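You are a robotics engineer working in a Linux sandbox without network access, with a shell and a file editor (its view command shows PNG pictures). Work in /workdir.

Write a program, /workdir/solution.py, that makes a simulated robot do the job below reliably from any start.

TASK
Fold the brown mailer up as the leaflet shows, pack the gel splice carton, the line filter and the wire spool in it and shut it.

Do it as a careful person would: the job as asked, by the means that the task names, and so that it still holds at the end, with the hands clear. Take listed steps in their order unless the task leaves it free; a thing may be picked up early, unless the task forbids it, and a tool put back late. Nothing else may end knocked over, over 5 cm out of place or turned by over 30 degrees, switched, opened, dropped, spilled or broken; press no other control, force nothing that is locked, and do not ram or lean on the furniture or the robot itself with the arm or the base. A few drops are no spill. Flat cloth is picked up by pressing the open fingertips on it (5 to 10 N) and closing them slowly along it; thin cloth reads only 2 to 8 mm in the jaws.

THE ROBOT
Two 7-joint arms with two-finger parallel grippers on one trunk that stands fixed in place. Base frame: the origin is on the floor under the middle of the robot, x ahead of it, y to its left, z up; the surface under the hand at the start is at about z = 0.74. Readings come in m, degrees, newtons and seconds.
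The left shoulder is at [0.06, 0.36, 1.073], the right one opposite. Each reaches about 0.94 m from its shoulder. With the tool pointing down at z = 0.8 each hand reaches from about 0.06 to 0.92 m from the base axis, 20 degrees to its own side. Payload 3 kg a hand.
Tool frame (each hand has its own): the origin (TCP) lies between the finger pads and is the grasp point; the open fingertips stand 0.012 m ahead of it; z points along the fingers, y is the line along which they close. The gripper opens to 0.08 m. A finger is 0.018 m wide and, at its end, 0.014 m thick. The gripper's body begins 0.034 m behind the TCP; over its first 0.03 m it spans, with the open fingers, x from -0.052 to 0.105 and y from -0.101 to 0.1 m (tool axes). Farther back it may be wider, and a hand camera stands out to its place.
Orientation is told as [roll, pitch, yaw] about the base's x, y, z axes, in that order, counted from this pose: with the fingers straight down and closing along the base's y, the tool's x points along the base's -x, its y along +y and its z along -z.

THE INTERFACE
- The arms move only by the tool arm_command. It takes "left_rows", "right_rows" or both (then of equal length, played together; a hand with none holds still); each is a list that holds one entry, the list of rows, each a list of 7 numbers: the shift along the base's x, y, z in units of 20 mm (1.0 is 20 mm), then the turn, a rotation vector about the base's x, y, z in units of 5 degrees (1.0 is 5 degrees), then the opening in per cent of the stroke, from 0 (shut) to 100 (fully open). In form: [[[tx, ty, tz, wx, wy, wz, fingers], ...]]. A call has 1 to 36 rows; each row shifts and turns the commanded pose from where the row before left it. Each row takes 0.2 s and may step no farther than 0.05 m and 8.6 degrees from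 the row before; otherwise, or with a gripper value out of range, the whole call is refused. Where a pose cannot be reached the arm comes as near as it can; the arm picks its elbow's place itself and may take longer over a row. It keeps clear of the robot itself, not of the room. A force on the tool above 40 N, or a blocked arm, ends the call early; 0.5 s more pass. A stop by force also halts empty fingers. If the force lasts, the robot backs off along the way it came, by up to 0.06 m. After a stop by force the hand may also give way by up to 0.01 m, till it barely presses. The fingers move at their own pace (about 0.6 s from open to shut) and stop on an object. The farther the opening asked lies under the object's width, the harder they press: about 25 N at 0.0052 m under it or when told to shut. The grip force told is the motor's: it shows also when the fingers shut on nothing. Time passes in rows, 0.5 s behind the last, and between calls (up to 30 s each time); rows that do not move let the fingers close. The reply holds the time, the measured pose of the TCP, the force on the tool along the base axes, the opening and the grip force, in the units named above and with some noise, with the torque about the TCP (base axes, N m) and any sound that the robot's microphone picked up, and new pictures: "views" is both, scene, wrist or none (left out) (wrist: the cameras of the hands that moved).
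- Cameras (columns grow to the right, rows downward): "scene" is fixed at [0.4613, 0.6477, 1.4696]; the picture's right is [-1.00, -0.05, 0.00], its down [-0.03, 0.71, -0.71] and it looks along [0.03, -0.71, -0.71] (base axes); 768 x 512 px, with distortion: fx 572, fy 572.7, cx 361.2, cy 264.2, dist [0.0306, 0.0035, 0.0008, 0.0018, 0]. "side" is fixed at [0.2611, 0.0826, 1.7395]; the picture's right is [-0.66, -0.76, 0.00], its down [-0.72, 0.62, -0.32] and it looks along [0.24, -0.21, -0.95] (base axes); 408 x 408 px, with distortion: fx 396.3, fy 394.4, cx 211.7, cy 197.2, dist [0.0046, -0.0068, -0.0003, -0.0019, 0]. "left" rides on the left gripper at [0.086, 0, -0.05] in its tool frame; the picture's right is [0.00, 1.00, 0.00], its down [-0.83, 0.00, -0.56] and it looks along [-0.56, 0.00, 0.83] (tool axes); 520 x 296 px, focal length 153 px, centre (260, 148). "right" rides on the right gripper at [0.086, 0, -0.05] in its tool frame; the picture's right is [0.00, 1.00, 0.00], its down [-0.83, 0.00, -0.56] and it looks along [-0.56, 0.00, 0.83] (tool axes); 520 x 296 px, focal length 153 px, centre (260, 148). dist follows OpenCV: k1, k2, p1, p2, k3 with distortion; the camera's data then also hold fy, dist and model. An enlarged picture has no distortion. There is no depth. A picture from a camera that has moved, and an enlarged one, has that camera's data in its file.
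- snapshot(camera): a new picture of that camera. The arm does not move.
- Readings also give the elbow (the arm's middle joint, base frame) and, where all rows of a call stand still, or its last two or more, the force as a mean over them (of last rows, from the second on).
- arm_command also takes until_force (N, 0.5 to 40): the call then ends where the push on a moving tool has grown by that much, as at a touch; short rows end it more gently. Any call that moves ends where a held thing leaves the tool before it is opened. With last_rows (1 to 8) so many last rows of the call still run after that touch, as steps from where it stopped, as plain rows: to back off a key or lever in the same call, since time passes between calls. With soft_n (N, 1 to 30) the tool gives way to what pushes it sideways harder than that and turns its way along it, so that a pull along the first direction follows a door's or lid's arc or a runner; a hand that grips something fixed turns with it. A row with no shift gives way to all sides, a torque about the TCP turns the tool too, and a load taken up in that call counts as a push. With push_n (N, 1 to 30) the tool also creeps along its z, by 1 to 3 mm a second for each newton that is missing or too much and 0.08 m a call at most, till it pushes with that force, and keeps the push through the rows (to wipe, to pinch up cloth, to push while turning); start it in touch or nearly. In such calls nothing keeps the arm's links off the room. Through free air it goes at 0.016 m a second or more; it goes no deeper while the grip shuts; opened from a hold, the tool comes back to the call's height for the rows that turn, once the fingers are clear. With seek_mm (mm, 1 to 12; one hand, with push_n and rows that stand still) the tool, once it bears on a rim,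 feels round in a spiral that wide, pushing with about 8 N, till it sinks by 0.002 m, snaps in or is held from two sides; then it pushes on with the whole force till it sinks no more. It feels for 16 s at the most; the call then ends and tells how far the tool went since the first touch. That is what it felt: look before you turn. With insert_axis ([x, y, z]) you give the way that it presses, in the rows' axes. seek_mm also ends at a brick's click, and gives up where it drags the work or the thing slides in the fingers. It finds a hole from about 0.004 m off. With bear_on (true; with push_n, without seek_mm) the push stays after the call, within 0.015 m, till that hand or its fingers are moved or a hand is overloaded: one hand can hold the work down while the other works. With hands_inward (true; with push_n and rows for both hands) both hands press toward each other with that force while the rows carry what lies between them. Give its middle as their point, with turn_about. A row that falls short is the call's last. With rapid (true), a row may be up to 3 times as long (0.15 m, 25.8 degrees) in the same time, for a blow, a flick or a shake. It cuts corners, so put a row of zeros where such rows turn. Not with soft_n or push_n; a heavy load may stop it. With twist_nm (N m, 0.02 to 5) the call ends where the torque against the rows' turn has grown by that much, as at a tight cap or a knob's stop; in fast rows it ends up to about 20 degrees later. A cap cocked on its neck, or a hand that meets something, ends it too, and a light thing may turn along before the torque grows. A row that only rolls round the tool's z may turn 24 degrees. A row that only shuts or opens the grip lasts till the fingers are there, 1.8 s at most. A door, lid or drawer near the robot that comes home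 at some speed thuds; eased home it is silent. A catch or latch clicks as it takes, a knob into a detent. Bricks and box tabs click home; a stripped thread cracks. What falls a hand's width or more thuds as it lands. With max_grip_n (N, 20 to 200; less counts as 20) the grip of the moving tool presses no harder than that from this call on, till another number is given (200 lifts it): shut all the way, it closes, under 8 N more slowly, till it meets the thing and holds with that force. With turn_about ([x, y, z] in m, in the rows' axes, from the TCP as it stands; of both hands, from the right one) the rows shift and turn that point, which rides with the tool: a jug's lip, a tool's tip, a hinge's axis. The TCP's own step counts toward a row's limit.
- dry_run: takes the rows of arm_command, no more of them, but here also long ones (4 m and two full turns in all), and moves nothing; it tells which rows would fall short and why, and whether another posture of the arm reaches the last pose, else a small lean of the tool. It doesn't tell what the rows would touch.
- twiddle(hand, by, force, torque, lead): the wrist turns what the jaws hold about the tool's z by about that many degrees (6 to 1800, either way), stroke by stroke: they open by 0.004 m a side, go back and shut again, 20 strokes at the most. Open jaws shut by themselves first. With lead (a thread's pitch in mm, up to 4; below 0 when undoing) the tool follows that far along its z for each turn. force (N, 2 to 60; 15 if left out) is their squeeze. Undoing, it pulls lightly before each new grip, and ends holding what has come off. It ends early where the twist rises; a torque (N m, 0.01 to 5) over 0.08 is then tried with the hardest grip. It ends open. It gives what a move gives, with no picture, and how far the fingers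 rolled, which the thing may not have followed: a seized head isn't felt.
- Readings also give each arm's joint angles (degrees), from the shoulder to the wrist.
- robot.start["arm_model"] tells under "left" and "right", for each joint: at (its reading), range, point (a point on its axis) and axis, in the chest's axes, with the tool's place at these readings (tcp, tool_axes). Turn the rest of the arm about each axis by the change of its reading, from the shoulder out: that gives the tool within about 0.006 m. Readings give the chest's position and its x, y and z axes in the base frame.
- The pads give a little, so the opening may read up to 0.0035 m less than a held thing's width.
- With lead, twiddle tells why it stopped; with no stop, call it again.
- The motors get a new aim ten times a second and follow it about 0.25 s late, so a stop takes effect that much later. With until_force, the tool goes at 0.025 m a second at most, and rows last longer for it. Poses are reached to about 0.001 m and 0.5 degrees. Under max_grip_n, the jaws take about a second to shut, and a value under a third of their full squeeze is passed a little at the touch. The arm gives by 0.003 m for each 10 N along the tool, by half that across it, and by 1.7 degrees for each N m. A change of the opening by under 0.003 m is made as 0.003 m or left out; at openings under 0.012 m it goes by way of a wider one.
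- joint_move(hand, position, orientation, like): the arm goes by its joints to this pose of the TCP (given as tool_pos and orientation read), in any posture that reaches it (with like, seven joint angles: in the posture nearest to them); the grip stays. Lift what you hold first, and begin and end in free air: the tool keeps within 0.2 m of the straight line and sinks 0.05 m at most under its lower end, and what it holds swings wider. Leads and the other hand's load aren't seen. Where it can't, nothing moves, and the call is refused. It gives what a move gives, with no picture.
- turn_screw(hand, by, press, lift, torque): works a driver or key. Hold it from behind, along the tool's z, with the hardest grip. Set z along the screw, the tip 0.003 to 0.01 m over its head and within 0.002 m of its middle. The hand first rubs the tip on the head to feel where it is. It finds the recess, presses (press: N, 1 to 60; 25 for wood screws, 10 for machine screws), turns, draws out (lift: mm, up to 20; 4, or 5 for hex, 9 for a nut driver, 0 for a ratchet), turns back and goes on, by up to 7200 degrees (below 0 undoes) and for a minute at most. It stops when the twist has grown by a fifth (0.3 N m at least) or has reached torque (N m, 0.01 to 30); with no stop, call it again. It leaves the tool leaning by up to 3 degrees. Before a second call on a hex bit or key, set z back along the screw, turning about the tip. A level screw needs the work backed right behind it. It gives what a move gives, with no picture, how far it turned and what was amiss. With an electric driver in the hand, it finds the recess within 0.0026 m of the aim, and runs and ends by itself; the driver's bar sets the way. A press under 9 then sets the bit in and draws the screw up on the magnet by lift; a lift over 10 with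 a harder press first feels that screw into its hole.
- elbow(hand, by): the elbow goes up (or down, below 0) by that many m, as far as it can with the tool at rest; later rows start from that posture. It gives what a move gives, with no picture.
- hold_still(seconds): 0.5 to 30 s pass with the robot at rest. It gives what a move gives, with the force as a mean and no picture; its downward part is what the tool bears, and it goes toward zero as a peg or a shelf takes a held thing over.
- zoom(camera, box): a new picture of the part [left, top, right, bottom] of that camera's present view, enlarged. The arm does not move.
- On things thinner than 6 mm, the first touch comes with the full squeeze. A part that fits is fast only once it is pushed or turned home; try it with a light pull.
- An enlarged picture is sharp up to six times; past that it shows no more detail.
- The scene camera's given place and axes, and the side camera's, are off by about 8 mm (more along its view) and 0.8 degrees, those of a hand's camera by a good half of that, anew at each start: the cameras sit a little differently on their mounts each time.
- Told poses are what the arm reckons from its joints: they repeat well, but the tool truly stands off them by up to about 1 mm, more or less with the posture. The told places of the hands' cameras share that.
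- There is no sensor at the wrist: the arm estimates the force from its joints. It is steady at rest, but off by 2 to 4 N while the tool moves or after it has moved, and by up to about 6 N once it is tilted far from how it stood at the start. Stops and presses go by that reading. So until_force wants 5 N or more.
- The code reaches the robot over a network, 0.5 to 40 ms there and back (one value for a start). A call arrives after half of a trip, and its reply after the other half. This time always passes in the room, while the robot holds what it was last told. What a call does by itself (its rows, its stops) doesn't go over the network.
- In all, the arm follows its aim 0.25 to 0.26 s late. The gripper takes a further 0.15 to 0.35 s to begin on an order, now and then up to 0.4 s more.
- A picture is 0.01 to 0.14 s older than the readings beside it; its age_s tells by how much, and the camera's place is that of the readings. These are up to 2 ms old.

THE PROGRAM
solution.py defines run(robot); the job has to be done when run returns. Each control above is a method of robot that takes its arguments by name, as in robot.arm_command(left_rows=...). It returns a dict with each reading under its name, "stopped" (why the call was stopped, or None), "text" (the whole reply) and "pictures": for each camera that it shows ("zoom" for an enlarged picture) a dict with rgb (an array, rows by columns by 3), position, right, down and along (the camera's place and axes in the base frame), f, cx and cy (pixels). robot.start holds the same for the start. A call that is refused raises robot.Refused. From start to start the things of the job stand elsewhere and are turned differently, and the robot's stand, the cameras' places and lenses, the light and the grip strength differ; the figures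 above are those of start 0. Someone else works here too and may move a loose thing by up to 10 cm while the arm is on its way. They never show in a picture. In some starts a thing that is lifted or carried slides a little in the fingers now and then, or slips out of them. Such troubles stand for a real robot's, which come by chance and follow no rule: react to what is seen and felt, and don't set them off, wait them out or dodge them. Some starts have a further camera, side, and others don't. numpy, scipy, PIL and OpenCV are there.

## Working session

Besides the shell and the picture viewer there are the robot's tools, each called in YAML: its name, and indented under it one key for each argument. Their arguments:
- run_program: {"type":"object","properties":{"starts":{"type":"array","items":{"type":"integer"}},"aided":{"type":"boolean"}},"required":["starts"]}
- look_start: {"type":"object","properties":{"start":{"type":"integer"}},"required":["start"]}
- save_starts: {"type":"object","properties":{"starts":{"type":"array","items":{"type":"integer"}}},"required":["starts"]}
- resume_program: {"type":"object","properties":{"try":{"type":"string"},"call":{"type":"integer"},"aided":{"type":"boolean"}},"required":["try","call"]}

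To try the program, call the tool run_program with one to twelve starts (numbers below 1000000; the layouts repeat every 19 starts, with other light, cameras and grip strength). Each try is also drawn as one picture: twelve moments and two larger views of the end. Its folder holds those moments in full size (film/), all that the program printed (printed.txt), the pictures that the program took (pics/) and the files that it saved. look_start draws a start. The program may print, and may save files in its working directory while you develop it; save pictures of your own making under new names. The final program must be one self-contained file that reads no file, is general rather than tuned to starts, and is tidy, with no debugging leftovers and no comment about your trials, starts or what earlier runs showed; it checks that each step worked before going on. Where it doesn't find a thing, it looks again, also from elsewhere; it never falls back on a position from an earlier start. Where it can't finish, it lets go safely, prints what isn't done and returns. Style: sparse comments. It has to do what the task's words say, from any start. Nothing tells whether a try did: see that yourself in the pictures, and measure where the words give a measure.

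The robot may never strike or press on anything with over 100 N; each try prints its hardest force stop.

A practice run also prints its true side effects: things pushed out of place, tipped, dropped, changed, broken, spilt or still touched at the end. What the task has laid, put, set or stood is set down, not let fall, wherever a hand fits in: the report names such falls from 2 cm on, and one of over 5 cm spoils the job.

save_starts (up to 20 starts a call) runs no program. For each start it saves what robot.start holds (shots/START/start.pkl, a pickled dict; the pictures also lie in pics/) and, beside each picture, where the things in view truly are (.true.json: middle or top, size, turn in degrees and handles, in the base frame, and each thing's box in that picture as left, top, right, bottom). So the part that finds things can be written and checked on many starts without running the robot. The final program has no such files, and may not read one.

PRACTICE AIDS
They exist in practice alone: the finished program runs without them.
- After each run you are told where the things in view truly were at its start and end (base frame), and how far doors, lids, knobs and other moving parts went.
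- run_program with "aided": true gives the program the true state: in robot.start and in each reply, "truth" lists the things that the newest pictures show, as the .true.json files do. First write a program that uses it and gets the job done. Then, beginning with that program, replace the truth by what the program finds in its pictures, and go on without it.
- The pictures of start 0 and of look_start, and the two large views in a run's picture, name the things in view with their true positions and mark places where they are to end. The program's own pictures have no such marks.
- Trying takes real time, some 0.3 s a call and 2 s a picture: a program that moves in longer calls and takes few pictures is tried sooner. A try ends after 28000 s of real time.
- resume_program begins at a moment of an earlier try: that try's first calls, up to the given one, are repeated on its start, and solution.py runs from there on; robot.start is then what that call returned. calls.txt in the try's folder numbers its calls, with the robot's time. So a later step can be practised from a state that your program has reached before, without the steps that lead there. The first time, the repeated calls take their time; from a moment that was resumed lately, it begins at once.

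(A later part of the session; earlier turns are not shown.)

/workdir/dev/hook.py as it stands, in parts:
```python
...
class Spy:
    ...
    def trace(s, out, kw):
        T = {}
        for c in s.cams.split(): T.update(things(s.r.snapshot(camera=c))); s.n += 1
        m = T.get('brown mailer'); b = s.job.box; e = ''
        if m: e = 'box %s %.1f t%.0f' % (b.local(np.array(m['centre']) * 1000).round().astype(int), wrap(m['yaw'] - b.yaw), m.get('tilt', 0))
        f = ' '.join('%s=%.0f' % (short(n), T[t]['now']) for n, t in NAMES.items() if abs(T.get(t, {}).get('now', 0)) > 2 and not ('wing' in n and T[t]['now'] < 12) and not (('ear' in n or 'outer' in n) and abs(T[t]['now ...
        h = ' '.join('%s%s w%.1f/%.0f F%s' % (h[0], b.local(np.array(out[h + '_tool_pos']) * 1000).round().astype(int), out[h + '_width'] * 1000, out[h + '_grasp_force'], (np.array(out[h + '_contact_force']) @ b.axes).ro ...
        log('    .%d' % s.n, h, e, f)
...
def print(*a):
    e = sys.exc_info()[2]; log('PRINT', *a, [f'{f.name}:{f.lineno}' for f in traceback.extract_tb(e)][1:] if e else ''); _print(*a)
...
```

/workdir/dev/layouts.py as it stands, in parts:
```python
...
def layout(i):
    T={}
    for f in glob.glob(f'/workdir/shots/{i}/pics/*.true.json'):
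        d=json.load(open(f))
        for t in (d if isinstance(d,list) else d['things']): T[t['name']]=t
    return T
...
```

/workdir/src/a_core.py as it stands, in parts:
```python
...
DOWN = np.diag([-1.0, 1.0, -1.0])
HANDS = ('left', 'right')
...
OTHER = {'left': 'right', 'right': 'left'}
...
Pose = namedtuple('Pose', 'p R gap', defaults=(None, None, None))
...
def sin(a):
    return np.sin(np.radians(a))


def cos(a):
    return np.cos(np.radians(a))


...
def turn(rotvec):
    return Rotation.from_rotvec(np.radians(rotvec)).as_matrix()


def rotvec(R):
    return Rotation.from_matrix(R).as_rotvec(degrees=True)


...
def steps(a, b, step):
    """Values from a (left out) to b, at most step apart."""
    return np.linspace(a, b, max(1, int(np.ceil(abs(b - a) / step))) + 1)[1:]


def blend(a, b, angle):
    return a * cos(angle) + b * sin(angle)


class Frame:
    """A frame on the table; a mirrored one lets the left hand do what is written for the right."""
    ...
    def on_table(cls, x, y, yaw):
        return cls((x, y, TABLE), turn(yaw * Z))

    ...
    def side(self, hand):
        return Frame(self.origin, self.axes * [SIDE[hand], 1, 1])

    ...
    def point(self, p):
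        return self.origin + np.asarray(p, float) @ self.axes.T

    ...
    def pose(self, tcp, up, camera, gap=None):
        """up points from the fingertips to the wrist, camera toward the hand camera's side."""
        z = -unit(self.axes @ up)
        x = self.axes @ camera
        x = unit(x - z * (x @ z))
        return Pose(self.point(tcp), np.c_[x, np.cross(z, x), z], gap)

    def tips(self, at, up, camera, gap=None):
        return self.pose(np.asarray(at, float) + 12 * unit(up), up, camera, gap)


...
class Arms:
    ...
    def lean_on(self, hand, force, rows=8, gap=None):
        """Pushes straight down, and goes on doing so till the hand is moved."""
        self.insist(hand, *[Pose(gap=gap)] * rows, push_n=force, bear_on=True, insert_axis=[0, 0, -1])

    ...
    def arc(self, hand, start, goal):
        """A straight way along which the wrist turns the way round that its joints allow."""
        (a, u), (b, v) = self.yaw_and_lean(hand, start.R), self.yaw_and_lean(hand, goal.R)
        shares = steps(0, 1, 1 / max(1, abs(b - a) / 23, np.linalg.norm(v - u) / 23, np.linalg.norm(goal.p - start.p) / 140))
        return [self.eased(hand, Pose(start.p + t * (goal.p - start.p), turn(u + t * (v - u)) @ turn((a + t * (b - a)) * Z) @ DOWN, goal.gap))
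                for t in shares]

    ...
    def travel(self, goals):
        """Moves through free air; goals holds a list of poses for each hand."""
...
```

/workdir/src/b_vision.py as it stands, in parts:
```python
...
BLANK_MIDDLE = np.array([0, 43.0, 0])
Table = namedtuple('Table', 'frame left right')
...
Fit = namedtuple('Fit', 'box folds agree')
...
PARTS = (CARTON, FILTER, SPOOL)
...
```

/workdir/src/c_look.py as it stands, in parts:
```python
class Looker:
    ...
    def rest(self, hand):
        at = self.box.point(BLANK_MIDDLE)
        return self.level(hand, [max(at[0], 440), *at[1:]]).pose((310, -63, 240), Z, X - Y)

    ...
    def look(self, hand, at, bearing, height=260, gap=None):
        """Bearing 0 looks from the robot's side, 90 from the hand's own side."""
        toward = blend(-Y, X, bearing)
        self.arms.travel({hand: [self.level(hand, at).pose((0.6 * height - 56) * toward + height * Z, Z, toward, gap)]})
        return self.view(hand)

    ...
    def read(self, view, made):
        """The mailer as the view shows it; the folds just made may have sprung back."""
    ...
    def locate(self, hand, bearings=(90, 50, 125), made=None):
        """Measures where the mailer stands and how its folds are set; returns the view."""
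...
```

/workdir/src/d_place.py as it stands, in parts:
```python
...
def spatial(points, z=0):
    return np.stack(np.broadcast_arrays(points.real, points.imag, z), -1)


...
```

```bash
cd /workdir; python3 - <<'E'
import ast
for l in open('runs/062_start8/joints.txt'):
    n,st,L,R=ast.literal_eval(l)
    if n>=262 and n<=332: print(n,'/'.join(st[-4:]),[round(x) for x in L],[round(x) for x in R])
E
head -c 2500 runs/062_start8/log.txt; ls dev
```

```text
262 pack/put_in/go/move [41, -34, -40, 160, -28, 52, -20] [81, 36, -30, 123, 36, 30, 21]
263 put_in/grip/go/move [41, -34, -40, 160, -28, 52, -20] [81, 36, -30, 123, 36, 30, 21]
264 pack/put_in/go/move [41, -34, -40, 160, -28, 52, -20] [89, 26, -38, 128, 28, 35, 28]
265 put_in/over/travel/move [41, -34, -40, 160, -28, 52, -20] [68, -44, -57, 157, -43, 59, 1]
266 locate/look/travel/move [41, -34, -40, 160, -28, 52, -20] [108, -28, -65, 135, -30, 61, -29]
269 use/over/travel/unwind [41, -34, -40, 160, -28, 52, -20] [22, -12, 16, 136, 4, 55, -54]
271 use/over/travel/move [41, -34, -40, 160, -28, 52, -20] [7, -26, 6, 160, 4, 46, -35]
272 take/over/travel/move [41, 42, -36, 96, 30, 52, -7] [7, -26, 6, 160, 4, 46, -35]
274 pack/take/travel/move [37, 50, -31, 95, 34, 44, -9] [7, -26, 6, 160, 4, 46, -35]
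275 pack/take/go/move [37, 54, -30, 94, 36, 43, -10] [7, -26, 6, 160, 4, 46, -35]
276 take/grip/go/move [37, 54, -30, 94, 36, 43, -10] [7, -26, 6, 160, 4, 46, -35]
277 pack/put_in/go/move [38, 50, -32, 95, 34, 45, -10] [7, -26, 6, 160, 4, 46, -35]
278 pack/put_in/travel/move [53, 13, -32, 162, 45, 10, -21] [7, -26, 6, 160, 4, 46, -35]
279 pack/put_in/travel/move [86, 20, -38, 137, 25, 30, 30] [7, -26, 6, 160, 4, 46, -35]
280 pack/put_in/go/move [84, 21, -38, 135, 26, 30, 28] [7, -26, 6, 160, 4, 46, -35]
281 pack/put_in/go/move [81, 27, -33, 134, 33, 27, 23] [7, -26, 6, 160, 4, 46, -35]
282 pack/put_in/go/move [78, 30, -30, 133, 36, 25, 21] [7, -26, 6, 160, 4, 46, -35]
283 put_in/grip/go/move [78, 30, -30, 133, 36, 25, 21] [7, -26, 6, 160, 4, 46, -35]
284 pack/put_in/go/move [87, 19, -39, 137, 24, 30, 30] [7, -26, 6, 160, 4, 46, -35]
285 put_in/over/travel/move [61, -50, -60, 158, -48, 64, -6] [7, -26, 6, 160, 4, 46, -35]
286 locate/look/travel/move [99, -38, -62, 140, -37, 66, -29] [7, -26, 6, 160, 4, 46, -35]
289 locate/look/travel/move [100, -38, -62, 140, -37, 65, -29] [7, -26, 6, 160, 4, 46, -35]
291 fold_wings_and_tuck/pinch/travel/move [99, -81, -100, 151, -42, 20, -58] [7, -26, 6, 160, 4, 46, -35]
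292 fold_wings_and_tuck/pinch/go/move [109, -78, -105, 149, -43, 12, -56] [7, -26, 6, 160, 4, 46, -35]
293 pinch/grip/go/move [109, -78, -104, 149, -43, 12, -56] [7, -26, 6, 160, 4, 46, -35]
294 fold_wings_and_tuck/bear_down/go/move [109, -78, -105, 149, -43, 12, -56] [7, -26, 6, 160, 4, 46, -35]
295 fold_wings_and_tuck/bear_down/go/move [109, -78, -105, 149, -43, 12, -56] [7, -26, 6, 160, 4, 46, -35]
296 wing/fold_wings_and_tuck/travel/move [109, -78, -105, 149, -43, 12, -56] [18, 28, -14, 128, 87, 78, -154]
297 wing/fold_wings_and_tuck/go/move [109, -78, -105, 149, -43, 12, -56] [21, 27, -11, 128, 92, 74, -153]
298 wing/fold_wings_and_tuck/go/move [109, -78, -105, 149, -43, 12, -56] [24, 22, -7, 137, 98, 70, -157]
299 wing/fold_wings_and_tuck/go/move [109, -78, -105, 149, -43, 12, -56] [26, 23, -5, 135, 101, 68, -157]
300 wing/fold_wings_and_tuck/go/move [109, -78, -105, 149, -43, 12, -56] [26, 23, -5, 134, 100, 68, -156]
302 wing/fold_wings_and_tuck/go/move [109, -78, -105, 149, -43, 12, -56] [20, 21, -9, 138, 92, 74, -158]
303 fold_wings_and_tuck/withdraw/go/move [109, -78, -105, 149, -43, 12, -56] [18, 20, -11, 139, 90, 75, -158]
304 fold_wings_and_tuck/withdraw/travel/move [109, -78, -105, 149, -43, 12, -56] [-2, -27, 16, 160, 10, 47, -39]
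305 let_go/grip/go/move [109, -78, -105, 149, -43, 12, -56] [-2, -27, 16, 160, 10, 47, -39]
306 let_go/withdraw/go/move [99, -80, -101, 151, -41, 20, -58] [-2, -27, 16, 160, 10, 47, -39]
307 let_go/withdraw/travel/move [56, -44, -54, 158, -42, 59, -10] [-2, -27, 16, 160, 10, 47, -39]
308 locate/look/travel/move [56, -44, -54, 158, -42, 59, -10] [13, -12, 24, 136, 6, 56, -57]
311 locate/look/travel/move [56, -44, -54, 158, -42, 59, -10] [13, -12, 24, 136, 6, 56, -57]
313 fold_wings_and_tuck/pinch/travel/move [56, -44, -54, 158, -42, 59, -10] [15, 12, -3, 138, 94, 77, -150]
314 fold_wings_and_tuck/pinch/go/move [56, -44, -54, 158, -42, 59, -10] [19, 15, 1, 136, 100, 73, -150]
315 pinch/grip/go/move [56, -44, -54, 158, -42, 59, -10] [19, 15, 1, 136, 100, 73, -150]
316 fold_wings_and_tuck/bear_down/go/move [56, -44, -54, 158, -42, 59, -10] [19, 15, 1, 136, 100, 73, -150]
317 fold_wings_and_tuck/bear_down/go/move [56, -44, -54, 158, -42, 59, -10] [19, 15, 1, 136, 100, 73, -150]
318 wing/fold_wings_and_tuck/travel/move [96, -86, -112, 140, -21, 28, -92] [19, 15, 1, 136, 100, 73, -150]
319 wing/fold_wings_and_tuck/go/move [103, -86, -112, 140, -22, 21, -90] [19, 15, 1, 136, 100, 73, -150]
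320 wing/fold_wings_and_tuck/go/move [105, -84, -115, 150, -24, 10, -88] [19, 15, 1, 136, 100, 73, -150]
321 wing/fold_wings_and_tuck/go/move [111, -84, -115, 149, -24, 6, -87] [19, 15, 1, 136, 100, 73, -150]
322 wing/fold_wings_and_tuck/go/move [112, -84, -115, 148, -24, 5, -87] [19, 15, 1, 136, 100, 73, -150]
324 wing/fold_wings_and_tuck/go/move [112, -84, -115, 148, -24, 5, -87] [104, 67, -70, 152, 163, 122, -208]
325 recover/release/go/move [100, -83, -112, 151, -24, 14, -88] [104, 67, -70, 152, 164, 122, -209]
326 release/over/travel/move [44, -36, -43, 159, -31, 53, -19] [104, 67, -70, 152, 164, 122, -209]
327 release/grip/go/move [44, -36, -43, 159, -31, 53, -19] [104, 67, -70, 152, 164, 122, -209]
328 recover/release/go/move [44, -36, -43, 159, -31, 53, -19] [100, 71, -71, 157, 162, 132, -209]
330 release/over/travel/move [44, -36, -43, 159, -31, 53, -19] [116, 83, -110, 153, 69, 93, -83]
331 locate/look/travel/unwind [44, -36, -43, 159, -31, 53, -19] [-26, -33, 41, 158, 27, 51, -52]
13 spot gel splice carton [581.4 -147.4] 1.0 [0.4 1.6]
13 spot line filter [361.7 -240.9] 0.92 [0.7 3.1]
13 spot wire spool [726.4 236.1] 0.92 [2.4 -0.9]
table (-388, 356) 335.7 (-25+101j) 104.32720085077347
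## 14 find the mailer and the parts -> 0 t22
16 spot gel splice carton [581.4 -147.1] 0.95 [0.4 1.9]
27 spot gel splice carton [643.8 -212.4] 0.97 [-0.2 0.6]
park gel splice carton [146.4 246.2] [211.5 308.7]
30 seen [-51. 111.1] -2.1 a0.97 m69 err [-1.7 0.9] -0.2
push left (-203+199j) (-22+104j) -2
38 seen [-23.2 105.7] -2.8 a0.97 m94 err [-1.8 -0.7] 0.1
   ! 43 row 5 (left hand): the force on the tool changed by as much as 
57 seen [-21.4 109.7] -1.7 a0.98 m1928 err [-1.1 0.4] -0.9 front=85/84
## 58 raise the front wall -> 1 t112
joint_move 63 right [135.2, 41.5, -122.6, 155.2, 41.2, 58.1, -65.0] [-13.3, -26.3, 25.6, 157.7, 15.4, 47.4, -45.2]
66 seen [-26.5 104.4] -0.2 a0.98 m1357 err [-3.2 0.1] -0.4 front=85/85
87 seen [-27.8 104.6] -0.2 a0.99 m1354 err [-2.4 0.3] -0.4 front=83/83 RBE=91/90 RFE=92/95
## 88 fold in the right ears -> 2 t175
94 seen [-24.6 104.4] -0.1 a0.98 m1700 err [-1.3 0.1] -0.3 front=83/83
115 seen [-22.7 105. ] -0.2 a0.97 m1814 err [-0.4 0.7] -0.4 front=83/82 LBE=91/89 LFE=92/90
## 116 fold in the left ears -> 3 t231
123 seen [-25.1 104.4] 0.1 a0.94 m1780 err [-0.8 0.2] -0.0 front=82/82
135 seen [-30.3 97.5] 0.3 a0.96 m21 err [-3. 0.2] 0.1 front=85/85 back=88/88 lid=-11/-11 RO=16 RW=10/10
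## 136 raise the back wall -> 4 t269
   ! 153 row 4 (right hand): the held thing left the tool; the commanded
.156 l[-69 75 157] w2.7/30 F[-1 5 25] r[86 -6 51] w9.0/29 F[6 -3 2] box [1 -7 2] -0.1 t0 front=85 back=81 lid=-4 RT=63 RI=116
.158 l[-71 76 157] w2.7/30 F[-2 4 25] r[87 -2 51] w9.0/30 F[8 -8 4] box [2 -5 2] 0.9 t1 front=85 back=81 lid=-4 RT=63 RI=116
.160 l[-71 76 157] w2.7/30 F[-3 5 24] r[86 0 51] w9.4/7 F[6 -6 2] box [2 -5 2] 0.9 t1 front=85 back=81 lid=-3 RT=69 RI=111
.162 l[-71 75 157] w2.7/30 F[-3 4 25] r[86 2 37] w9.4/8 F[7 0 13] box [2 -5 1] 0.9 t0 front=85 back=81 lid=-4 RT=75 RI=105
.164 l[-71 75 157] w2.7/30 F[-3 4 25] r[86 2 36] w9.7/8 F[11 -4 27] box [2 -5 1] 0.9 t0 front=85 back=82 lid=-5 RT=79 RI=101
.166 l[-71 75 157] w2.7/30 F[-3 4 25] r[86 2 36] w9.7/8 F[7 0 12] box [2 -6 1] 0.9 t0 front=85 back=82 lid=-5 RT=79 RI=101
   ! 167 heard: click
.168 l[-71 75 157] w2.7/30 F[-4 3 25] r[84 2 36] w13.7/0 F[5 -2 12] box [1 -6 2] 0.9 t0 front=86 back=82 lid=-6 RT=80 RI=99
.170 l[-71 75 157] w2.7/30 F[-4 2 25] r[84 2 35] w13.7/0 F[7aid.py
e1.py
e10.py
e11.py
e12.py
e13.py
e14.py
e2.py
e3.py
e4.py
e5.py
e6.py
e7.py
e8.py
e9.py
ed.py
exp.py
fs.py
fs2.py
geo.py
hook.py
layouts.py
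lg
lib0.py
main.py
marks
mk
names.py
s1.py
s2.py
s3.py
sheet.py
t1.py
t2.py
t3.py
t4.py
t5.py
t6.py
t8.py
t9.py
topview.py
v.py
v1.py
```

```bash
cd /workdir; ls runs/062_start8 | grep -v '^v\|^state' ; sed -n 20,24p runs/062_start8/calls.txt | cut -c1-600; python3 - <<'E'
import pickle,glob
s=pickle.load(open(sorted(glob.glob('shots/*/start.pkl'))[0],'rb'))
for h in ('left','right'):
    m=s['arm_model'][h]; print(h, m)
print([k for k in s])
E
grep -l arm_model dev/*.py
```

```text
calls.txt
film
film.png
joints.txt
log.txt
pics
printed.txt
solution.py
20 31.1 s arm_command
21 34.1 s arm_command
22 35.0 s arm_command
23 36.5 s arm_command
24 37.9 s arm_command
left {'at': [11.68, 7.81, 6.3, 119.0, -1.06, 53.23, 18.6], 'range': [[-164.0, 164.0], [-99.0, 99.0], [-164.0, 164.0], [6.0, 174.0], [-164.0, 164.0], [-33.0, 179.0], [-209.0, 119.0]], 'point': [[0.06, 0.36, 0.0], [0.06, 0.36, 0.0], [0.1021, 0.3513, 0.3131], [0.1798, 0.326, 0.3019], [0.5187, 0.2138, 0.1382], [0.5187, 0.2138, 0.1382], [0.6021, 0.1857, 0.0312]], 'axis': [[0.0, 0.0, -1.0], [0.2025, 0.9793, 0.0], [-0.1331, 0.0275, -0.9907], [0.3078, 0.9513, -0.0149], [-0.7594, 0.2551, 0.5985], [0.3183, 0.948, -0.0001], [-0.0001, 0.0001, 1.0]], 'slides': [False, False, False, False, False, False, False], 'tcp': [0.6021, 0.1857, -0.0688], 'tool_axes': [[-1.0, -0.0006, -0.0001], [-0.0006, 1.0, -0.0001], [0.0001, -0.0001, -1.0]]}
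right {'at': [5.88, 4.42, 4.74, 122.91, -0.45, 52.65, 10.86], 'range': [[-164.0, 164.0], [-99.0, 99.0], [-164.0, 164.0], [6.0, 174.0], [-164.0, 164.0], [-33.0, 179.0], [-209.0, 119.0]], 'point': [[0.06, -0.36, 0.0], [0.06, -0.36, 0.0], [0.0842, -0.3575, 0.3151], [0.1651, -0.3423, 0.3087], [0.5142, -0.2758, 0.1415], [0.5142, -0.2758, 0.1415], [0.6007, -0.2592, 0.0346]], 'axis': [[0.0, 0.0, 1.0], [-0.1024, 0.9947, 0.0], [0.0767, 0.0079, 0.997], [-0.1841, 0.9829, 0.0064], [0.781, 0.1502, -0.6062], [-0.1888, 0.982, 0.0001], [0.0005, 0.0002, -1.0]], 'slides': [False, False, False, False, False, False, False], 'tcp': [0.6007, -0.2592, -0.0654], 'tool_axes': [[-1.0, -0.0003, -0.0005], [-0.0003, 1.0, 0.0002], [0.0005, 0.0002, -1.0]]}
['stopped', 'text', 'time_s', 'left_tool_pos', 'left_orientation', 'left_contact_force', 'left_ft_torque', 'left_width', 'left_grasp_force', 'left_joint angles', 'left_elbow', 'right_tool_pos', 'right_orientation', 'right_contact_force', 'right_ft_torque', 'right_width', 'right_grasp_force', 'right_joint angles', 'right_elbow', 'chest position', 'chest axes', 'pictures', 'arm_model']
```

```bash
cd /workdir; cat > dev/kin.py <<'E'
import pickle, glob, ast, sys
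exec(open('/workdir/src/a_core.py').read())
S0 = pickle.load(open(sorted(glob.glob('/workdir/shots/*/start.pkl'))[0], 'rb'))
M = S0['arm_model']; CH = np.array(S0['chest position'])
LIM = np.array(M['left']['range'])
def rot(a, t):
    K = np.array([[0,-a[2],a[1]],[a[2],0,-a[0]],[-a[1],a[0],0]]); return np.eye(3)+np.sin(t)*K+(1-np.cos(t))*K@K
def fk(h, q):
    m = M[h]; R = np.eye(3); t = np.zeros(3); P = []; A = []
    for p, a, d in zip(np.array(m['point']), np.array(m['axis']), np.radians(np.array(q) - m['at'])):
        a = a/np.linalg.norm(a); P.append(R @ p + t); A.append(R @ a); r = rot(a, d); t = R @ (p - r @ p) + t; R = R @ r
    tcp = R @ m['tcp'] + t; P = np.array(P); A = np.array(A)
    J = np.vstack([np.cross(A, tcp - P).T, A.T])
    u,_,v = np.linalg.svd(R @ np.array(m['tool_axes']).T)
    return Pose(1000 * (tcp + CH), u@v), J, 1000*(P+CH)
def ik(h, q, pose, w=1.0, bias=None, it=4):
    q = np.array(q, float)
    for i in range(it):
        now, J, _ = fk(h, q)
        e = np.r_[(pose.p - now.p) / 1000, np.radians(rotvec(pose.R @ now.R.T))]
        Ji = J.T @ np.linalg.inv(J @ J.T + 1e-5 * np.eye(6))
        d = np.degrees(Ji @ e)
        if bias and i == 0: d += (np.eye(7) - Ji @ J) @ bias(q)
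        q = np.clip(q + d, *LIM.T)
    return q
E
cat > dev/k1.py <<'E'
exec(open('/workdir/dev/kin.py').read())
A = object.__new__(Arms)
rows=[ast.literal_eval(l) for l in open('runs/062_start8/joints.txt')]
for (n0,_,L0,R0),(n,st,L,R) in zip(rows,rows[1:]):
    for h,a,b in (('left',L0,L),('right',R0,R)):
        if np.abs(np.array(a)-b).max()>8 and st[-3] in ('look',) and st[-1]=='move':
            pa,pb=fk(h,a)[0]._replace(gap=0),fk(h,b)[0]._replace(gap=0)
            q=np.array(a); last=pa
            for p in A.arc(h,pa,pb):
                for t in (.2,.4,.6,.8,1):
                    q=ik(h,q,Pose(last.p+t*(p.p-last.p),turn(t*rotvec(p.R@last.R.T))@last.R))
                last=p
            print(n,h,np.round(a).astype(int),np.round(b).astype(int),np.round(q-b).astype(int))
E
python3 dev/k1.py
```

```text
5 left [  8  -6  11 108   6  93  19] [ 17  -6  28 137   4  49  63] [0 0 0 0 0 0 0]
7 left [ 17  -6  28 137   4  49  63] [ 14  -4  11 134   1  50 -76] [0 0 0 0 0 0 0]
10 right [ 11 -21   4 155   2  46 -32] [ 20   7  33 122  -5  52  76] [-1  0  1  0  0  0  0]
12 right [ 20   7  33 122  -5  52  76] [  5   5  30 124  -3  52 -64] [-1  0  1  0  0  0  0]
29 left [ -1 -25   2 159   1  46 -45] [  7 -13  36 142  10  50  36] [-1  0  1  0  0  0  0]
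37 left [  2  27  18 134 -22  22  39] [  8 -13  35 142  10  49  36] [-1  0  1  0  0  0  0]
56 left [-15 -26  21 159  13  47 -50] [ -2  -6  31 136   4  50 -64] [-2  0  2  0  0  0  0]
65 right [-13 -26  26 158  15  47 -45] [ -2  -2  36 132   1  50 -57] [-2  0  2  0  0  0  0]
86 right [ 16 -24  -4 159  -3  45 -31] [ 31  -1   3 131   0  50 -56] [ 1  0 -1  0  0  0  0]
93 left [-24 -28  30 159  18  48 -55] [-14  -7  43 136   6  50 -66] [-1  0  1  0  0  0  0]
114 left [  2 -25   2 159   2  46 -42] [ 17  -5  12 136   1  49 -62] [0 0 0 0 0 0 0]
122 left [  3 -25   2 159   1  46 -42] [ 18  -5  10 136   1  49 -62] [0 0 0 0 0 0 0]
134 right [-14 -27  27 158  16  47 -46] [ -1 -13  37 135   9  55 -60] [0 0 0 0 0 0 0]
180 right [ 49 -31 -38 158 -25  50 -13] [ 76 -13 -36 135 -10  56 -45] [ 1  0 -1  0  0  0  0]
186 left [-30 -32  35 160  24  50 -60] [-15 -24  45 141  20  58 -74] [0 0 0 0 0 0 0]
231 left [ 42 -35 -41 160 -28  51 -21] [ 70 -21 -36 141 -15  57 -46] [ 1  0 -1  0  0  0  0]
249 right [ 39 -29 -28 159 -18  48 -19] [ 62 -12 -23 136  -6  55 -48] [0 0 0 0 0 0 0]
266 right [ 68 -44 -57 157 -43  59   1] [108 -28 -65 135 -30  61 -29] [ 0  0  0  0 -1  0  0]
286 left [ 61 -50 -60 158 -48  64  -6] [ 99 -38 -62 140 -37  66 -29] [0 0 0 0 0 0 0]
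308 right [ -2 -27  16 160  10  47 -39] [ 13 -12  24 136   6  56 -57] [-1  0  1  0  0  0  0]
333 right [-26 -33  41 158  27  51 -52] [-16 -18  52 135  17  57 -65] [-1 -1  1  0  1  0 -1]
341 right [-27 -31  35 159  23  50 -56] [-13 -20  45 139  17  57 -70] [-1  0  1  0  0  0  0]
349 right [-21 -30  34 159  22  49 -50] [-10 -17  44 137  14  57 -65] [0 0 0 0 0 0 0]
```

```bash
cd /workdir; ls shots; head -c 900 dev/layouts.py; echo; ls shots/0 shots/0/pics; head -c 700 shots/0/pics/*scene*.true.json; echo; grep -h '^table' runs/06[0-2]_*/log.txt | sort -u | head -30; cat dev/s3.py | head -40; nproc
```

```text
0
1
10
11
12
13
14
15
16
17
18
19
2
3
30
38
4
49
5
57
6
68
7
76
8
9
95
import json,glob,numpy as np,pickle
def layout(i):
    T={}
    for f in glob.glob(f'/workdir/shots/{i}/pics/*.true.json'):
        d=json.load(open(f))
        for t in (d if isinstance(d,list) else d['things']): T[t['name']]=t
    return T
if __name__=='__main__':
  for i in range(19):
    T=layout(i); m=T.get('brown mailer'); s=pickle.load(open(f'/workdir/shots/{i}/start.pkl','rb'))
    o=f"{i:2d} {'S' if 'side' in s['pictures'] else ' '} M {np.round(np.array(m['centre'][:2])*1000)} {m['yaw']:5.0f}"
    for n in('gel splice carton','line filter','wire spool','leaflet'):
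        t=T.get(n); o+=f" {n.split()[-1][:4]} "+(f"{t['centre'][0]*1000:4.0f},{t['centre'][1]*1000:4.0f},{t['yaw']:4.0f}" if t else '      -       ')
    print(o,[f"{n[:12]}@{t['centre'][0]*1000:.0f},{t['centre'][1]*1000:.0f}" for n,t in T.items() if not n.startswith('brown') and n not in('gel splice carton','line filt
shots/0:
pics
start.pkl

shots/0/pics:
000_left.json
000_left.png
000_left.true.json
000_right.json
000_right.png
000_right.true.json
000_scene.json
000_scene.png
000_scene.true.json
000_side.json
000_side.png
000_side.true.json
{"time_s": 0.0, "things": [{"name": "brown mailer", "centre": [0.452, 0.021, 0.741], "size": [0.176, 0.103, 0.003], "yaw": -118.0, "tilt": 0, "foot_top_z": [0.74, 0.743], "box": [323, 261, 430, 355]}, {"name": "gel splice carton", "centre": [0.517, -0.306, 0.748], "size": [0.066, 0.044, 0.017], "yaw": -95.0, "tilt": 0, "foot_top_z": [0.74, 0.757], "box": [337, 166, 363, 194]}, {"name": "brown mailer inside", "top": [0.455, 0.02, 0.743], "size": [0.132, 0.076], "yaw": -118.0}, {"name": "line filter", "centre": [0.484, -0.231, 0.749], "size": [0.056, 0.036, 0.018], "yaw": 176.0, "tilt": 0, "foot_top_z": [0.74, 0.758], "box": [350, 194, 380, 213]}, {"name": "wire spool", "centre": [0.643, 0.288
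table (-332, 404) 234.9 (1+101j) 170.0
table (-332, 404) 235.2 (1+103j) 170.0
table (-332, 404) 285.8 (1+103j) 154.21242377516046
table (-332, 412) 237.1 (5+103j) 170.0
table (-332, 412) 237.2 (5+101j) 170.0
table (-332, 412) 285.7 (5+101j) 154.29708603407755
table (-332, 412) 286.1 (5+103j) 153.91193964051212
table (-332, 412) 286.3 (5+101j) 153.74134581161377
table (-332, 412) 334.8 (5+103j) 105.23152955142473
table (-332, 412) 336.3 (5+103j) 103.7122091761484
table (-332, 412) 387.3 (5+103j) 78.0
table (-380, 364) 286.0 (-25+103j) 153.95646306384577
table (-380, 364) 287.0 (-25+101j) 152.98107677659135
table (-380, 364) 287.6 (-25+103j) 152.37089862036703
table (-388, 356) 335.7 (-25+101j) 104.32720085077347
table (-428, 316) 286.5 (-25+101j) 153.45423256972572
table (-436, 308) 233.2 (-25+103j) 170.0
table (-436, 308) 234.1 (-25+101j) 170.0
table (-436, 308) 285.4 (-25+101j) 154.60973006927702
table (-436, 308) 285.4 (-25+103j) 154.56843762516348
table (-436, 308) 285.6 (-25+103j) 154.40669682672126
table (-436, 308) 285.9 (-25+101j) 154.12749911306975
np.set_printoptions(precision=1, suppress=True, linewidth=170)
class J(Placer):
    def report(s,view,fit): print('  seen',s.table.frame.local(fit.box.origin)[:2],'%.1f a%.2f t%.0f'%(wrap(fit.box.yaw-s.table.frame.yaw),fit.agree['all'],s.arms.last['time_s']))
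    def push(s,p): print('push',p.hand,np.round(p.finger[0]),np.round(p.poses[-1][0]),round(np.degrees(p.poses[-1][1]))); super().push(p)
    def park(s,p,b): a=s.table.frame.local(s.places[p].origin); super().park(p,b); print('park',p.name,a[:2],s.table.frame.local(s.places[p].origin)[:2],round(s.places[p].yaw))
def run(robot):
    j=J(robot); j.set_up(); print(j.table[1:],j.table.frame.origin,j.goal,j.depth); j.place_blank()
2
```

```bash
cd /workdir; for i in $(seq 0 18); do echo -n "$i: "; grep -h '^table' runs/*_start$i/log.txt 2>/dev/null | tail -1; echo; done | grep -v '^$'; python3 dev/layouts.py | cut -c1-130
```

```text
0: table (-332, 412) 285.7 (5+101j) 154.29708603407755
1: table (-332, 404) 234.9 (1+101j) 170.0
2: table (-332, 412) 387.3 (5+103j) 78.0
3: table (-380, 364) 287.0 (-25+101j) 152.98107677659135
4: table (-332, 412) 336.3 (5+103j) 103.7122091761484
5: table (-388, 356) 334.9 (-25+103j) 105.13374125605259 [([7.2, -1.3, -0.5, 0. , -0.1, -0.2]), ([-1.5, 2.5, -2.6, -0.3, -0.1, 0. ])]
6: table (-332, 412) 286.3 (5+101j) 153.74134581161377
7: table (-436, 308) 336.0 (-25+103j) 104.01576340861374 [([-2.6, 0.2, -7.3, -0.3, 0. , 0.2]), ([-0.6, 1.1, -4.6, -0.1, 0.1, 0.1])]
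8: table (-388, 356) 335.7 (-25+101j) 104.32720085077347
9: table (-332, 404) 237.5 (1+103j) 170.0 [([6.4, -2.1, -9.5, -0.1, -0.5, 0.1]), ([0. , -3.8, 2.8, -0.5, 0.1, -0.3])]
10: table (-436, 308) 285.4 (-25+101j) 154.60973006927702
11: table (-284, 460) 235.4 (25+103j) 170.0 [([ 2.7, 2.6, -10.6, 0.1, -0.4, 0.1]), ([2.1, -0.6, -1.5, 0.3, 0.1, -0.4])]
12: table (-332, 412) 334.8 (5+103j) 105.23152955142473
13: table (-332, 412) 237.2 (5+101j) 170.0
14: table (-332, 404) 237.2 (1+103j) 170.0 [([-0.1, -1.5, -3.3, 0.2, 0.3, 0.1]), ([2.8, -0.9, -2.3, -0. , 0.2, -0.2])]
15: table (-436, 308) 285.9 (-25+101j) 154.12749911306975
16: table (-436, 308) 234.1 (-25+101j) 170.0
17: table (-380, 364) 286.0 (-25+103j) 153.95646306384577
18: table (-428, 316) 286.5 (-25+101j) 153.45423256972572
 0 S M [452.  21.]  -118 cart  517,-306, -95 filt  484,-231, 176 spoo  643, 288, 145 leaf       -        []
 1 S M [363.  25.]  -101 cart  444,-267, 155 filt  573,-212, 142 spoo  490, 294, -80 leaf       -        []
 2 S M [677.  -7.]    77 cart  495,-335,-173 filt  489,-259,  50 spoo  593, 190,  37 leaf       -        []
 3 S M [496. -47.]   129 cart  542,-302, -42 filt  393,-323, 117 spoo  645, 257,-103 leaf       -        []
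 4 S M [464.  12.]   -88 cart  421,-313, -17 filt  620,-296,-141 spoo  692, 205, -13 leaf  918,  78, -87 []
 5 S M [467.  -9.]   -51 cart  449,-290,-176 filt  585,-267, -26 spoo  791, 243,  53 leaf       -        []
 6 S M [552.  57.]   109 cart  379,-243,-127 filt  649,-231,  94 spoo  682, 260, -74 leaf       -        []
 7 S M [491. 126.]   -83 cart  481,-224,   7 filt  631, -98,  33 spoo  671, 369,-129 leaf       -        []
 8 S M [446.  49.]   -92 cart  581,-149,-104 filt  361,-244,  73 spoo  724, 237,-102 leaf       -        []
 9 S M [379. -17.]   -76 cart  587,-202, 178 filt  429,-332,-144 spoo  601, 184, -34 leaf  821, -32, -87 []
10 S M [421.  92.]   -62 cart  367,-145,  25 filt  559,-144,  36 spoo  703, 313,   7 leaf       -        []
11 S M [ 380. -103.]   -72 cart  611,-259, -18 filt  416,-400, -45 spoo  492, 223, 154 leaf       -        []
12 S M [554.  42.]   148 cart  696,-290,  11 filt  555,-294,  88 spoo  606, 260, -86 leaf       -        []
13 S M [418.  14.]  -123 cart  407,-345,  72 filt  496,-265,  28 spoo  519, 321, 153 leaf  804, -35, -82 []
14 S M [374.  -9.]  -117 cart  594,-246,-158 filt  365,-260,  -3 spoo  487, 262, -69 leaf  789,  82, -85 []
15 S M [395.  77.]  -111 cart  376,-209,-162 filt  497,-186, 131 spoo  569, 371,  -2 leaf       -        []
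16 S M [371. 151.]   -97 cart  404,-166, 101 filt  595, -56, 125 spoo  582, 331,-114 leaf       -        []
17 S M [420.   2.]   -65 cart  418,-287, -90 filt  346,-206, -74 spoo  622, 276,  34 leaf       -        []
18 S M [384. 106.]   -97 cart  369,-262,-102 filt  594,-185,  12 spoo  503, 354, 136 leaf       -        []
```

```bash
cd /workdir; cat > dev/ksim.py <<'E'
import sys, glob, traceback, os
os.environ['OMP_NUM_THREADS']='1'; os.environ['OPENBLAS_NUM_THREADS']='1'
exec(open('/workdir/dev/kin.py').read())
for f in sorted(glob.glob('/workdir/src/[b-f]_*.py')): exec(open(f).read())
sys.path.insert(0,'/workdir/dev'); from layouts import layout
TAB={0:(-332,412,286),1:(-332,404,235),2:(-332,412,387),3:(-380,364,287),4:(-332,412,336),5:(-388,356,335),6:(-332,412,286),7:(-436,308,336),8:(-388,356,336),9:(-332,404,237),10:(-436,308,285),11:(-284,460,235),12:(-332,412,335),13:(-332,412,237),14:(-332,404,237),15:(-436,308,286),16:(-436,308,234),17:(-380,364,286),18:(-428,316,286)}
class Kin:
    class Refused(Exception): pass
    def __init__(s, i):
        st=pickle.load(open(f'/workdir/shots/{i}/start.pkl','rb'))
        s.q={h:np.array(st[h+'_joint angles']) for h in HANDS}; s.aim={h:fk(h,s.q[h])[0] for h in HANDS}; s.gap={h:80 for h in HANDS}
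        s.start=s.reply(); s.rec={}; s.step=''; s.rows=0; s.jm=0; s.trace=[]
    def reply(s,text='',stopped=None):
        o={'text':text,'stopped':stopped}
        for h in HANDS:
            p=s.aim[h]; o.update({h+'_tool_pos':p.p/1000,h+'_orientation':Rotation.from_matrix(p.R@DOWN).as_euler('xyz',degrees=True),h+'_width':(s.gap[h]+2.7)/1000,h+'_contact_force':[0,0,0],h+'_joint angles':list(s.q[h])})
        return o
    def hold_still(s,**k): return s.reply()
    def check(s,h):
        q=s.q[h]; m=np.minimum(q-LIM[:,0],LIM[:,1]-q); p,J,P=fk(h,q); m[3]*=2
        err=np.linalg.norm(p.p-s.aim[h].p)+np.linalg.norm(rotvec(p.R@s.aim[h].R.T))
        v=m.min()-(err if err>1 else 0); k=(s.step,h)
        if v<s.rec.get(k,(999,))[0]: s.rec[k]=(v,m.argmin()+1,q.round().astype(int),[f.name for f in traceback.extract_stack()][5:-3])
        s.trace.append((s.step,h,q.copy(),P[3],p))
    def arm_command(s,**k):
        for h in HANDS:
            for r in (k.get(h+'_rows') or [[]])[0]:
                s.gap[h]=r[6]*.8; s.rows+=1
                if not any(r[:6]): continue
                s.aim[h]=Pose(s.aim[h].p+20*np.array(r[:3]),turn(5*np.array(r[3:6]))@s.aim[h].R)
                s.q[h]=ik(h,s.q[h],s.aim[h],it=3); s.check(h)
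        return s.reply('click' if 'push_n' in k else '')
    def joint_move(s,hand,position,orientation,like):
        pose=Pose(1000*np.array(position),Rotation.from_euler('xyz',orientation,degrees=True).as_matrix()@DOWN); q=np.array(like,float); a=fk(hand,q)[0]
        for t in np.linspace(.1,1,10): q=ik(hand,q,Pose(a.p+t*(pose.p-a.p),turn(t*rotvec(pose.R@a.R.T))@a.R),it=2)
        for _ in range(25): q=ik(hand,q,pose,bias=lambda q:0.5*(np.array(like)-q),it=2)
        s.q[hand]=q; s.aim[hand]=pose; s.jm+=1; s.check(hand); return s.reply()
Arms.press=lambda s,h,f: s.lean_on(h,f)
Arms.bear_down=lambda s,h,f: None
class Sim(Job):
    def view(s,h): return None
    def survey(s):
        l,r,e=TAB[s.i]; s.table=Table(Frame.on_table(e,0,-90),l,r); T=layout(s.i); m=T['brown mailer']
        s.box=Frame.on_table(*np.array(m['centre'][:2])*1000,m['yaw'])
        s.arms.travel({h:[Frame.on_table(500,0,-90).side(h).pose((180,0,440),blend(Z,Y,15),-Y,80)] for h in HANDS})
        for h in HANDS:
            s.arms.travel({OTHER[h]:[s.rest(OTHER[h])]}); [s.look(h,s.box.point(BLANK_MIDDLE),b) for b in (-20,100)]
        for p in PARTS: t=T[p.name]; s.places[p]=Frame.on_table(*np.array(t['centre'][:2])*1000,t['yaw'])
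    def spot(s,*a): return True
    def read(s,view,made): return Fit(s.box,{**s.folds,**made},1)
    def sees_inside(s,p,h): s.locate(h); return True
    def push(s,p):
        super().push(p); o,a=p.poses[-1]; s.box=Frame.on_table(*s.table.frame.point(spatial(np.array(o)))[:2],s.table.frame.yaw+np.degrees(a))
def sim(i,J=Sim):
    r=Kin(i); j=J(r); j.i=i
    for name,f,*a in j.steps():
        r.step=name
        try: f(*a)
        except Trouble as t: print(i,name,t)
    return r
def one(i):
    r=sim(i); return i,r.rec,r.rows,r.jm
if __name__=='__main__':
    from multiprocessing import Pool
    thr=float(sys.argv[1]); res=Pool(2).map(one,[int(a) for a in sys.argv[2:]] or range(19))
    for k in dict.fromkeys(k for _,rec,_,_ in res for k in rec):
        v=sorted(((rec[k],i) for i,rec,_,_ in res if k in rec),key=lambda x:x[0][0])
        if v[0][0][0]<thr: print(k, ' '.join('%d:j%d=%.0f'%(i,x[1],x[0]) for x,i in v[:6] if x[0]<thr), v[0][0][2], '/'.join(v[0][0][3][-4:]))
    print('rows',[r[2] for r in res],'joint moves',[r[3] for r in res])
E
time python3 dev/ksim.py 15 2>&1 | cut -c1-230
```

```text
('find the mailer and the parts', 'right') 11:j4=13 [  2 -38   6 167   5  50 -27] set_up/survey/look/travel
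('raise the front wall', 'right') 1:j6=-100 11:j7=-46 16:j7=-43 2:j7=-35 17:j7=-31 15:j7=-29 [-109    2  159  137  162  -33 -124] front/raise_front_wall/withdraw/travel
('raise the front wall', 'left') 6:j4=7 3:j4=8 18:j4=9 17:j4=10 10:j4=10 14:j4=11 [ 23   9   2 170 -21   1  47] place_blank/push/push/go
('fold in the right ears', 'left') 14:j4=11 11:j4=11 13:j4=12 16:j4=12 3:j4=13 9:j4=13 [ 50 -26 -24 168  27  27 -86] ears/let_go/withdraw/travel
('fold in the right ears', 'right') 1:j6=-169 11:j4=13 13:j4=15 [ 104  -44  -72  137  138  -33 -170] ears/locate/look/travel
('fold in the left ears', 'right') 7:j4=-49 5:j1=-29 9:j1=-5 17:j1=1 15:j1=2 11:j1=6 [ 101  -31  -64  164   46   -8 -106] ears/let_go/withdraw/travel
('fold in the left ears', 'left') 16:j4=13 1:j4=15 [ 75   6 -35 167 -17   3 -32] sim/ears/fold_front_ear/go
('raise the back wall', 'right') 16:j6=1 1:j6=7 14:j6=10 13:j6=10 4:j6=11 9:j6=11 [  8  27  14 158 -52 -32 -19] sim/back/raise_back_wall/go
('lock the right side', 'right') 11:j1=3 9:j1=4 [ 161   36 -151  164   22   51  -46] side/roll_side/withdraw/travel
('lock the right side', 'left') 4:j3=5 [-151   26  159  158  -13   47  -27] roll_side/let_go/withdraw/travel
('pack the gel splice carton', 'right') 11:j4=15 [-26   4  37 167 -12  11  22] sim/pack/put_in/travel
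('pack the line filter', 'right') 13:j1=-50 11:j4=-49 8:j4=10 3:j4=12 [ 164  -30 -123  135  -45   37   81] sim/pack/put_in/travel
('pack the wire spool', 'left') 3:j1=-91 14:j1=-56 9:j1=-54 7:j1=-8 4:j1=0 6:j1=0 [ 164   15 -131  144   17   48   28] pack/put_in/over/travel
('fold in the left wing', 'right') 11:j7=-48 9:j7=-47 1:j7=-45 14:j7=-45 4:j7=-43 13:j7=-43 [  29   15  -15  155  115   89 -209] sim/wing/fold_wings_and_tuck/go
('fold in the left wing', 'left') 8:j2=7 [ 104  -92 -111  135  -30   27  -84] sim/wing/fold_wings_and_tuck/go
('shut the lid', 'right') 11:j4=15 [  1 -28   9 167  23  41 -64] shut/shut_lid/steady/travel
rows [2021, 1933, 2432, 2317, 1870, 2057, 2366, 2135, 1860, 1934, 2080, 1960, 2252, 1914, 2045, 2016, 2047, 2063, 1988] joint moves [4, 5, 5, 2, 4, 3, 3, 4, 3, 2, 3, 3, 4, 4, 4, 5, 6, 4, 3]
real	0m34.158s
user	0m56.516s
sys	0m6.272s
```

```bash
cd /workdir; grep -B1 joint_move runs/062_start8/calls.txt; cat > dev/k2.py <<'E'
import sys; sys.path.insert(0,'/workdir/dev'); __name__='x'; exec(open('/workdir/dev/ksim.py').read())
i,step,h=int(sys.argv[1]),sys.argv[2],sys.argv[3]
r=sim(i); last=None
for st,hh,q,el,p in r.trace:
    if step in st and hh==h and (last is None or np.abs(q-last).max()>float(sys.argv[4])):
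        print(q.round().astype(int),'elbow',el.round().astype(int),'tcp',p.p.round().astype(int),'up',(-p.R[:,2]).round(1),'cam',p.R[:,0].round(1)); last=q
E
python3 dev/k2.py 1 'front wall' right 22 | tail -32
```

```text
62 117.9 s arm_command
63 123.3 s joint_move
--
268 460.0 s hold_still
269 463.2 s joint_move
--
330 581.4 s arm_command
331 587.4 s joint_move
[ 16 -11  20 143   5  48 -60] elbow [  68 -328 1398] tcp [423 -92 993] up [-0. -0.  1.] cam [ 0.1 -1.  -0. ]
[ 12 -11  20 148   6  43 -38] elbow [  68 -329 1398] tcp [ 427 -132  965] up [-0. -0.  1.] cam [-0.4 -0.9 -0. ]
[  7 -10  21 152   6  38 -15] elbow [  75 -329 1398] tcp [ 431 -173  938] up [-0. -0.  1.] cam [-0.8 -0.6 -0. ]
[  1  -8  21 155   6  32   8] elbow [  90 -330 1397] tcp [ 434 -214  910] up [-0. -0.  1.] cam [-1.  -0.2 -0. ]
[ -4  -5  21 158   4  27  31] elbow [ 112 -335 1394] tcp [ 438 -254  882] up [-0. -0.  1.] cam [-1.   0.3 -0. ]
[ -3  15  13 156 -18  11  53] elbow [ 218 -350 1359] tcp [ 439 -264  788] up [-0.  0.  1.] cam [-0.9  0.4 -0. ]
[-15  19  17 147 -21  16  28] elbow [ 239 -383 1345] tcp [ 499 -312  790] up [-0.  0.  1.] cam [-1.   0.1 -0. ]
[-28   0  33 149   0  31  -2] elbow [ 142 -353 1389] tcp [ 495 -322  893] up [-0. -0.  1.] cam [-1.  -0.1 -0. ]
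[-24 -15  33 157  13  36 -25] elbow [  67 -314 1396] tcp [ 448 -311  928] up [-0.  0.  1.] cam [-0.9 -0.4  0. ]
[-12 -36  26 165  20  50 -48] elbow [ -57 -299 1372] tcp [ 377 -293  980] up [-0.  0.  1.] cam [-0.7 -0.7  0. ]
[ -7 -35  43 166  25  55 -19] elbow [ -66 -288 1366] tcp [ 314 -216  936] up [0.1 0.1 1. ] cam [-0.9 -0.5  0.2]
[ -2 -35  65 166  33  49  12] elbow [ -87 -280 1353] tcp [ 250 -139  893] up [0.  0.2 1. ] cam [-1.  -0.3  0.1]
[  0 -34  91 166  49  29  42] elbow [-117 -277 1334] tcp [187 -61 849] up [-0.2  0.1  1. ] cam [-1.  -0.  -0.2]
[-21 -27 114 165  56  13  37] elbow [ -74 -227 1339] tcp [191 -61 809] up [-0.2  0.   1. ] cam [-1.  -0.  -0.2]
[-43 -26 136 162  68   4  28] elbow [ -42 -188 1331] tcp [194 -61 783] up [-0.3  0.   1. ] cam [-1.  -0.  -0.3]
[-58 -34 154 151 104  -6  -5] elbow [ -35 -140 1295] tcp [196 -61 755] up [-0.3 -0.   0.9] cam [-0.9 -0.  -0.3]
[-84 -16 164 145 133 -30 -56] elbow [  66 -193 1354] tcp [255 -89 861] up [-0.4  0.1  0.9] cam [-0.9 -0.  -0.4]
[-92 -14 164 141 147 -33 -82] elbow [  89 -209 1361] tcp [ 264 -100  879] up [-0.3  0.1  0.9] cam [-0.9 -0.1 -0.3]
[-102   -7  163  138  157  -33 -107] elbow [ 108 -250 1377] tcp [ 293 -101  912] up [-0.2  0.1  1. ] cam [-1.  -0.1 -0.2]
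[-113    4  155  138  164  -33 -139] elbow [ 112 -324 1393] tcp [ 357 -153  966] up [-0.3 -0.1  1. ] cam [-0.9 -0.2 -0.3]
[-115    5  142  137  164  -33 -172] elbow [ 122 -346 1393] tcp [ 408 -232  973] up [-0.3 -0.   1. ] cam [-0.8 -0.5 -0.2]
[-110    6  127  136  164  -33 -197] elbow [ 128 -366 1392] tcp [ 432 -294  975] up [-0.3 -0.   1. ] cam [-0.7 -0.7 -0.2]
```

```bash
cd /workdir; cat >> dev/kin.py <<'E'
def margin(q):
    m=np.minimum(q-LIM[:,0],LIM[:,1]-q); m[3]*=2; return m.min(), m.argmin()+1
def solve(h,pose,like):
    q=np.array(like,float); a=fk(h,q)[0]
    for t in np.linspace(.1,1,10): q=ik(h,q,Pose(a.p+t*(pose.p-a.p),turn(t*rotvec(pose.R@a.R.T))@a.R),it=2)
    for _ in range(25): q=ik(h,q,pose,bias=lambda q:0.5*(np.array(like)-q),it=2)
    return q
def manifold(h,pose,q,n=14,step=18):
    out=[q]
    for sgn in (1,-1):
        c=q.copy(); prev=None; side=[]
        for i in range(n*3):
            nul=np.linalg.svd(fk(h,c)[1])[2][-1]
            nul*= sgn*np.sign(nul[2]) if prev is None else np.sign(nul@prev); prev=nul
            c=ik(h,c+step/3*nul,pose,it=3)
            if margin(c)[0]<0.5: break
            if i%3==2: side.append(c)
        out=out+side if sgn>0 else side[::-1]+out
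    return out
E
cat > dev/k3.py <<'E'
exec(open('/workdir/dev/kin.py').read())
for edge,g,x,lean in ((235,25,55,20),(235,25,28,20),(286,5,28,20)):
    box=Frame.on_table(edge+101,-g,-90)
    up,cam=blend(Z,-Y,lean),blend(-Y,-Z,lean)
    pose=box.tips(np.array([x,-126,-23])+9*cam,up,cam,0)
    q=solve('right',pose,[0,-10,50,155,10,30,30]); print(edge,g,x,lean,np.linalg.norm(fk('right',q)[0].p-pose.p).round(1))
    for c in manifold('right',pose,q,8,24): print('  ',c.round().astype(int),'m%.0f j%d'%margin(c),fk('right',c)[2][3].round(),fk('right',c)[2][4].round())
E
python3 dev/k3.py; grep -h "raise_front_wall" runs/062_start1/joints.txt | head -8 | cut -c1-250 | sed 's/\[.*move.\], //'
```

```text
235 25 55 20 2.1
   [  -3   42   54  157 -114   51  119] m0 j7 [ 312. -307. 1274.] [ 201. -118.  948.]
235 25 28 20 1.3
   [   5   40   51  153 -109   47  119] m0 j7 [ 296. -274. 1282.] [202. -90. 948.]
286 5 28 20 0.7
   [   6   39   46  147 -107   42  119] m0 j7 [ 296. -276. 1283.] [248. -80. 946.]
(56, [35.1, 18.7, 5.7, 134.2, 19.6, 49.2, -155.2], [-8.4, -35.5, 22.7, 164.9, 17.0, 49.6, -45.9])
(57, [35.0, 18.6, 5.8, 134.4, 19.8, 48.9, -155.2], [-1.3, -31.0, 90.3, 165.2, 42.8, 26.9, 46.7])
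(58, [34.3, 27.7, 6.9, 132.5, 20.6, 41.9, -157.2], [-60.9, -24.4, 151.9, 161.3, 60.4, -4.3, 32.7])
(59, [34.3, 28.2, 6.9, 132.3, 20.5, 41.5, -157.2], [-60.8, -24.3, 151.7, 161.3, 60.2, -4.1, 32.7])
(60, [34.2, 28.4, 7.0, 132.2, 20.3, 41.4, -157.1], [-60.8, -24.3, 151.7, 161.3, 60.2, -4.1, 32.7])
(61, [34.2, 28.4, 7.0, 132.2, 20.3, 41.4, -157.1], [-65.2, -35.5, 162.0, 157.7, 63.0, -16.1, 38.3])
(70, [12.7, -33.7, -3.8, 165.4, -2.5, 48.4, -34.0], [-15.5, -37.4, 26.6, 165.2, 20.5, 51.0, -52.0])
(71, [49.1, 19.1, -7.6, 133.3, 24.9, 50.8, -158.3], [-15.4, -37.3, 26.8, 165.3, 20.3, 50.8, -51.9])
```

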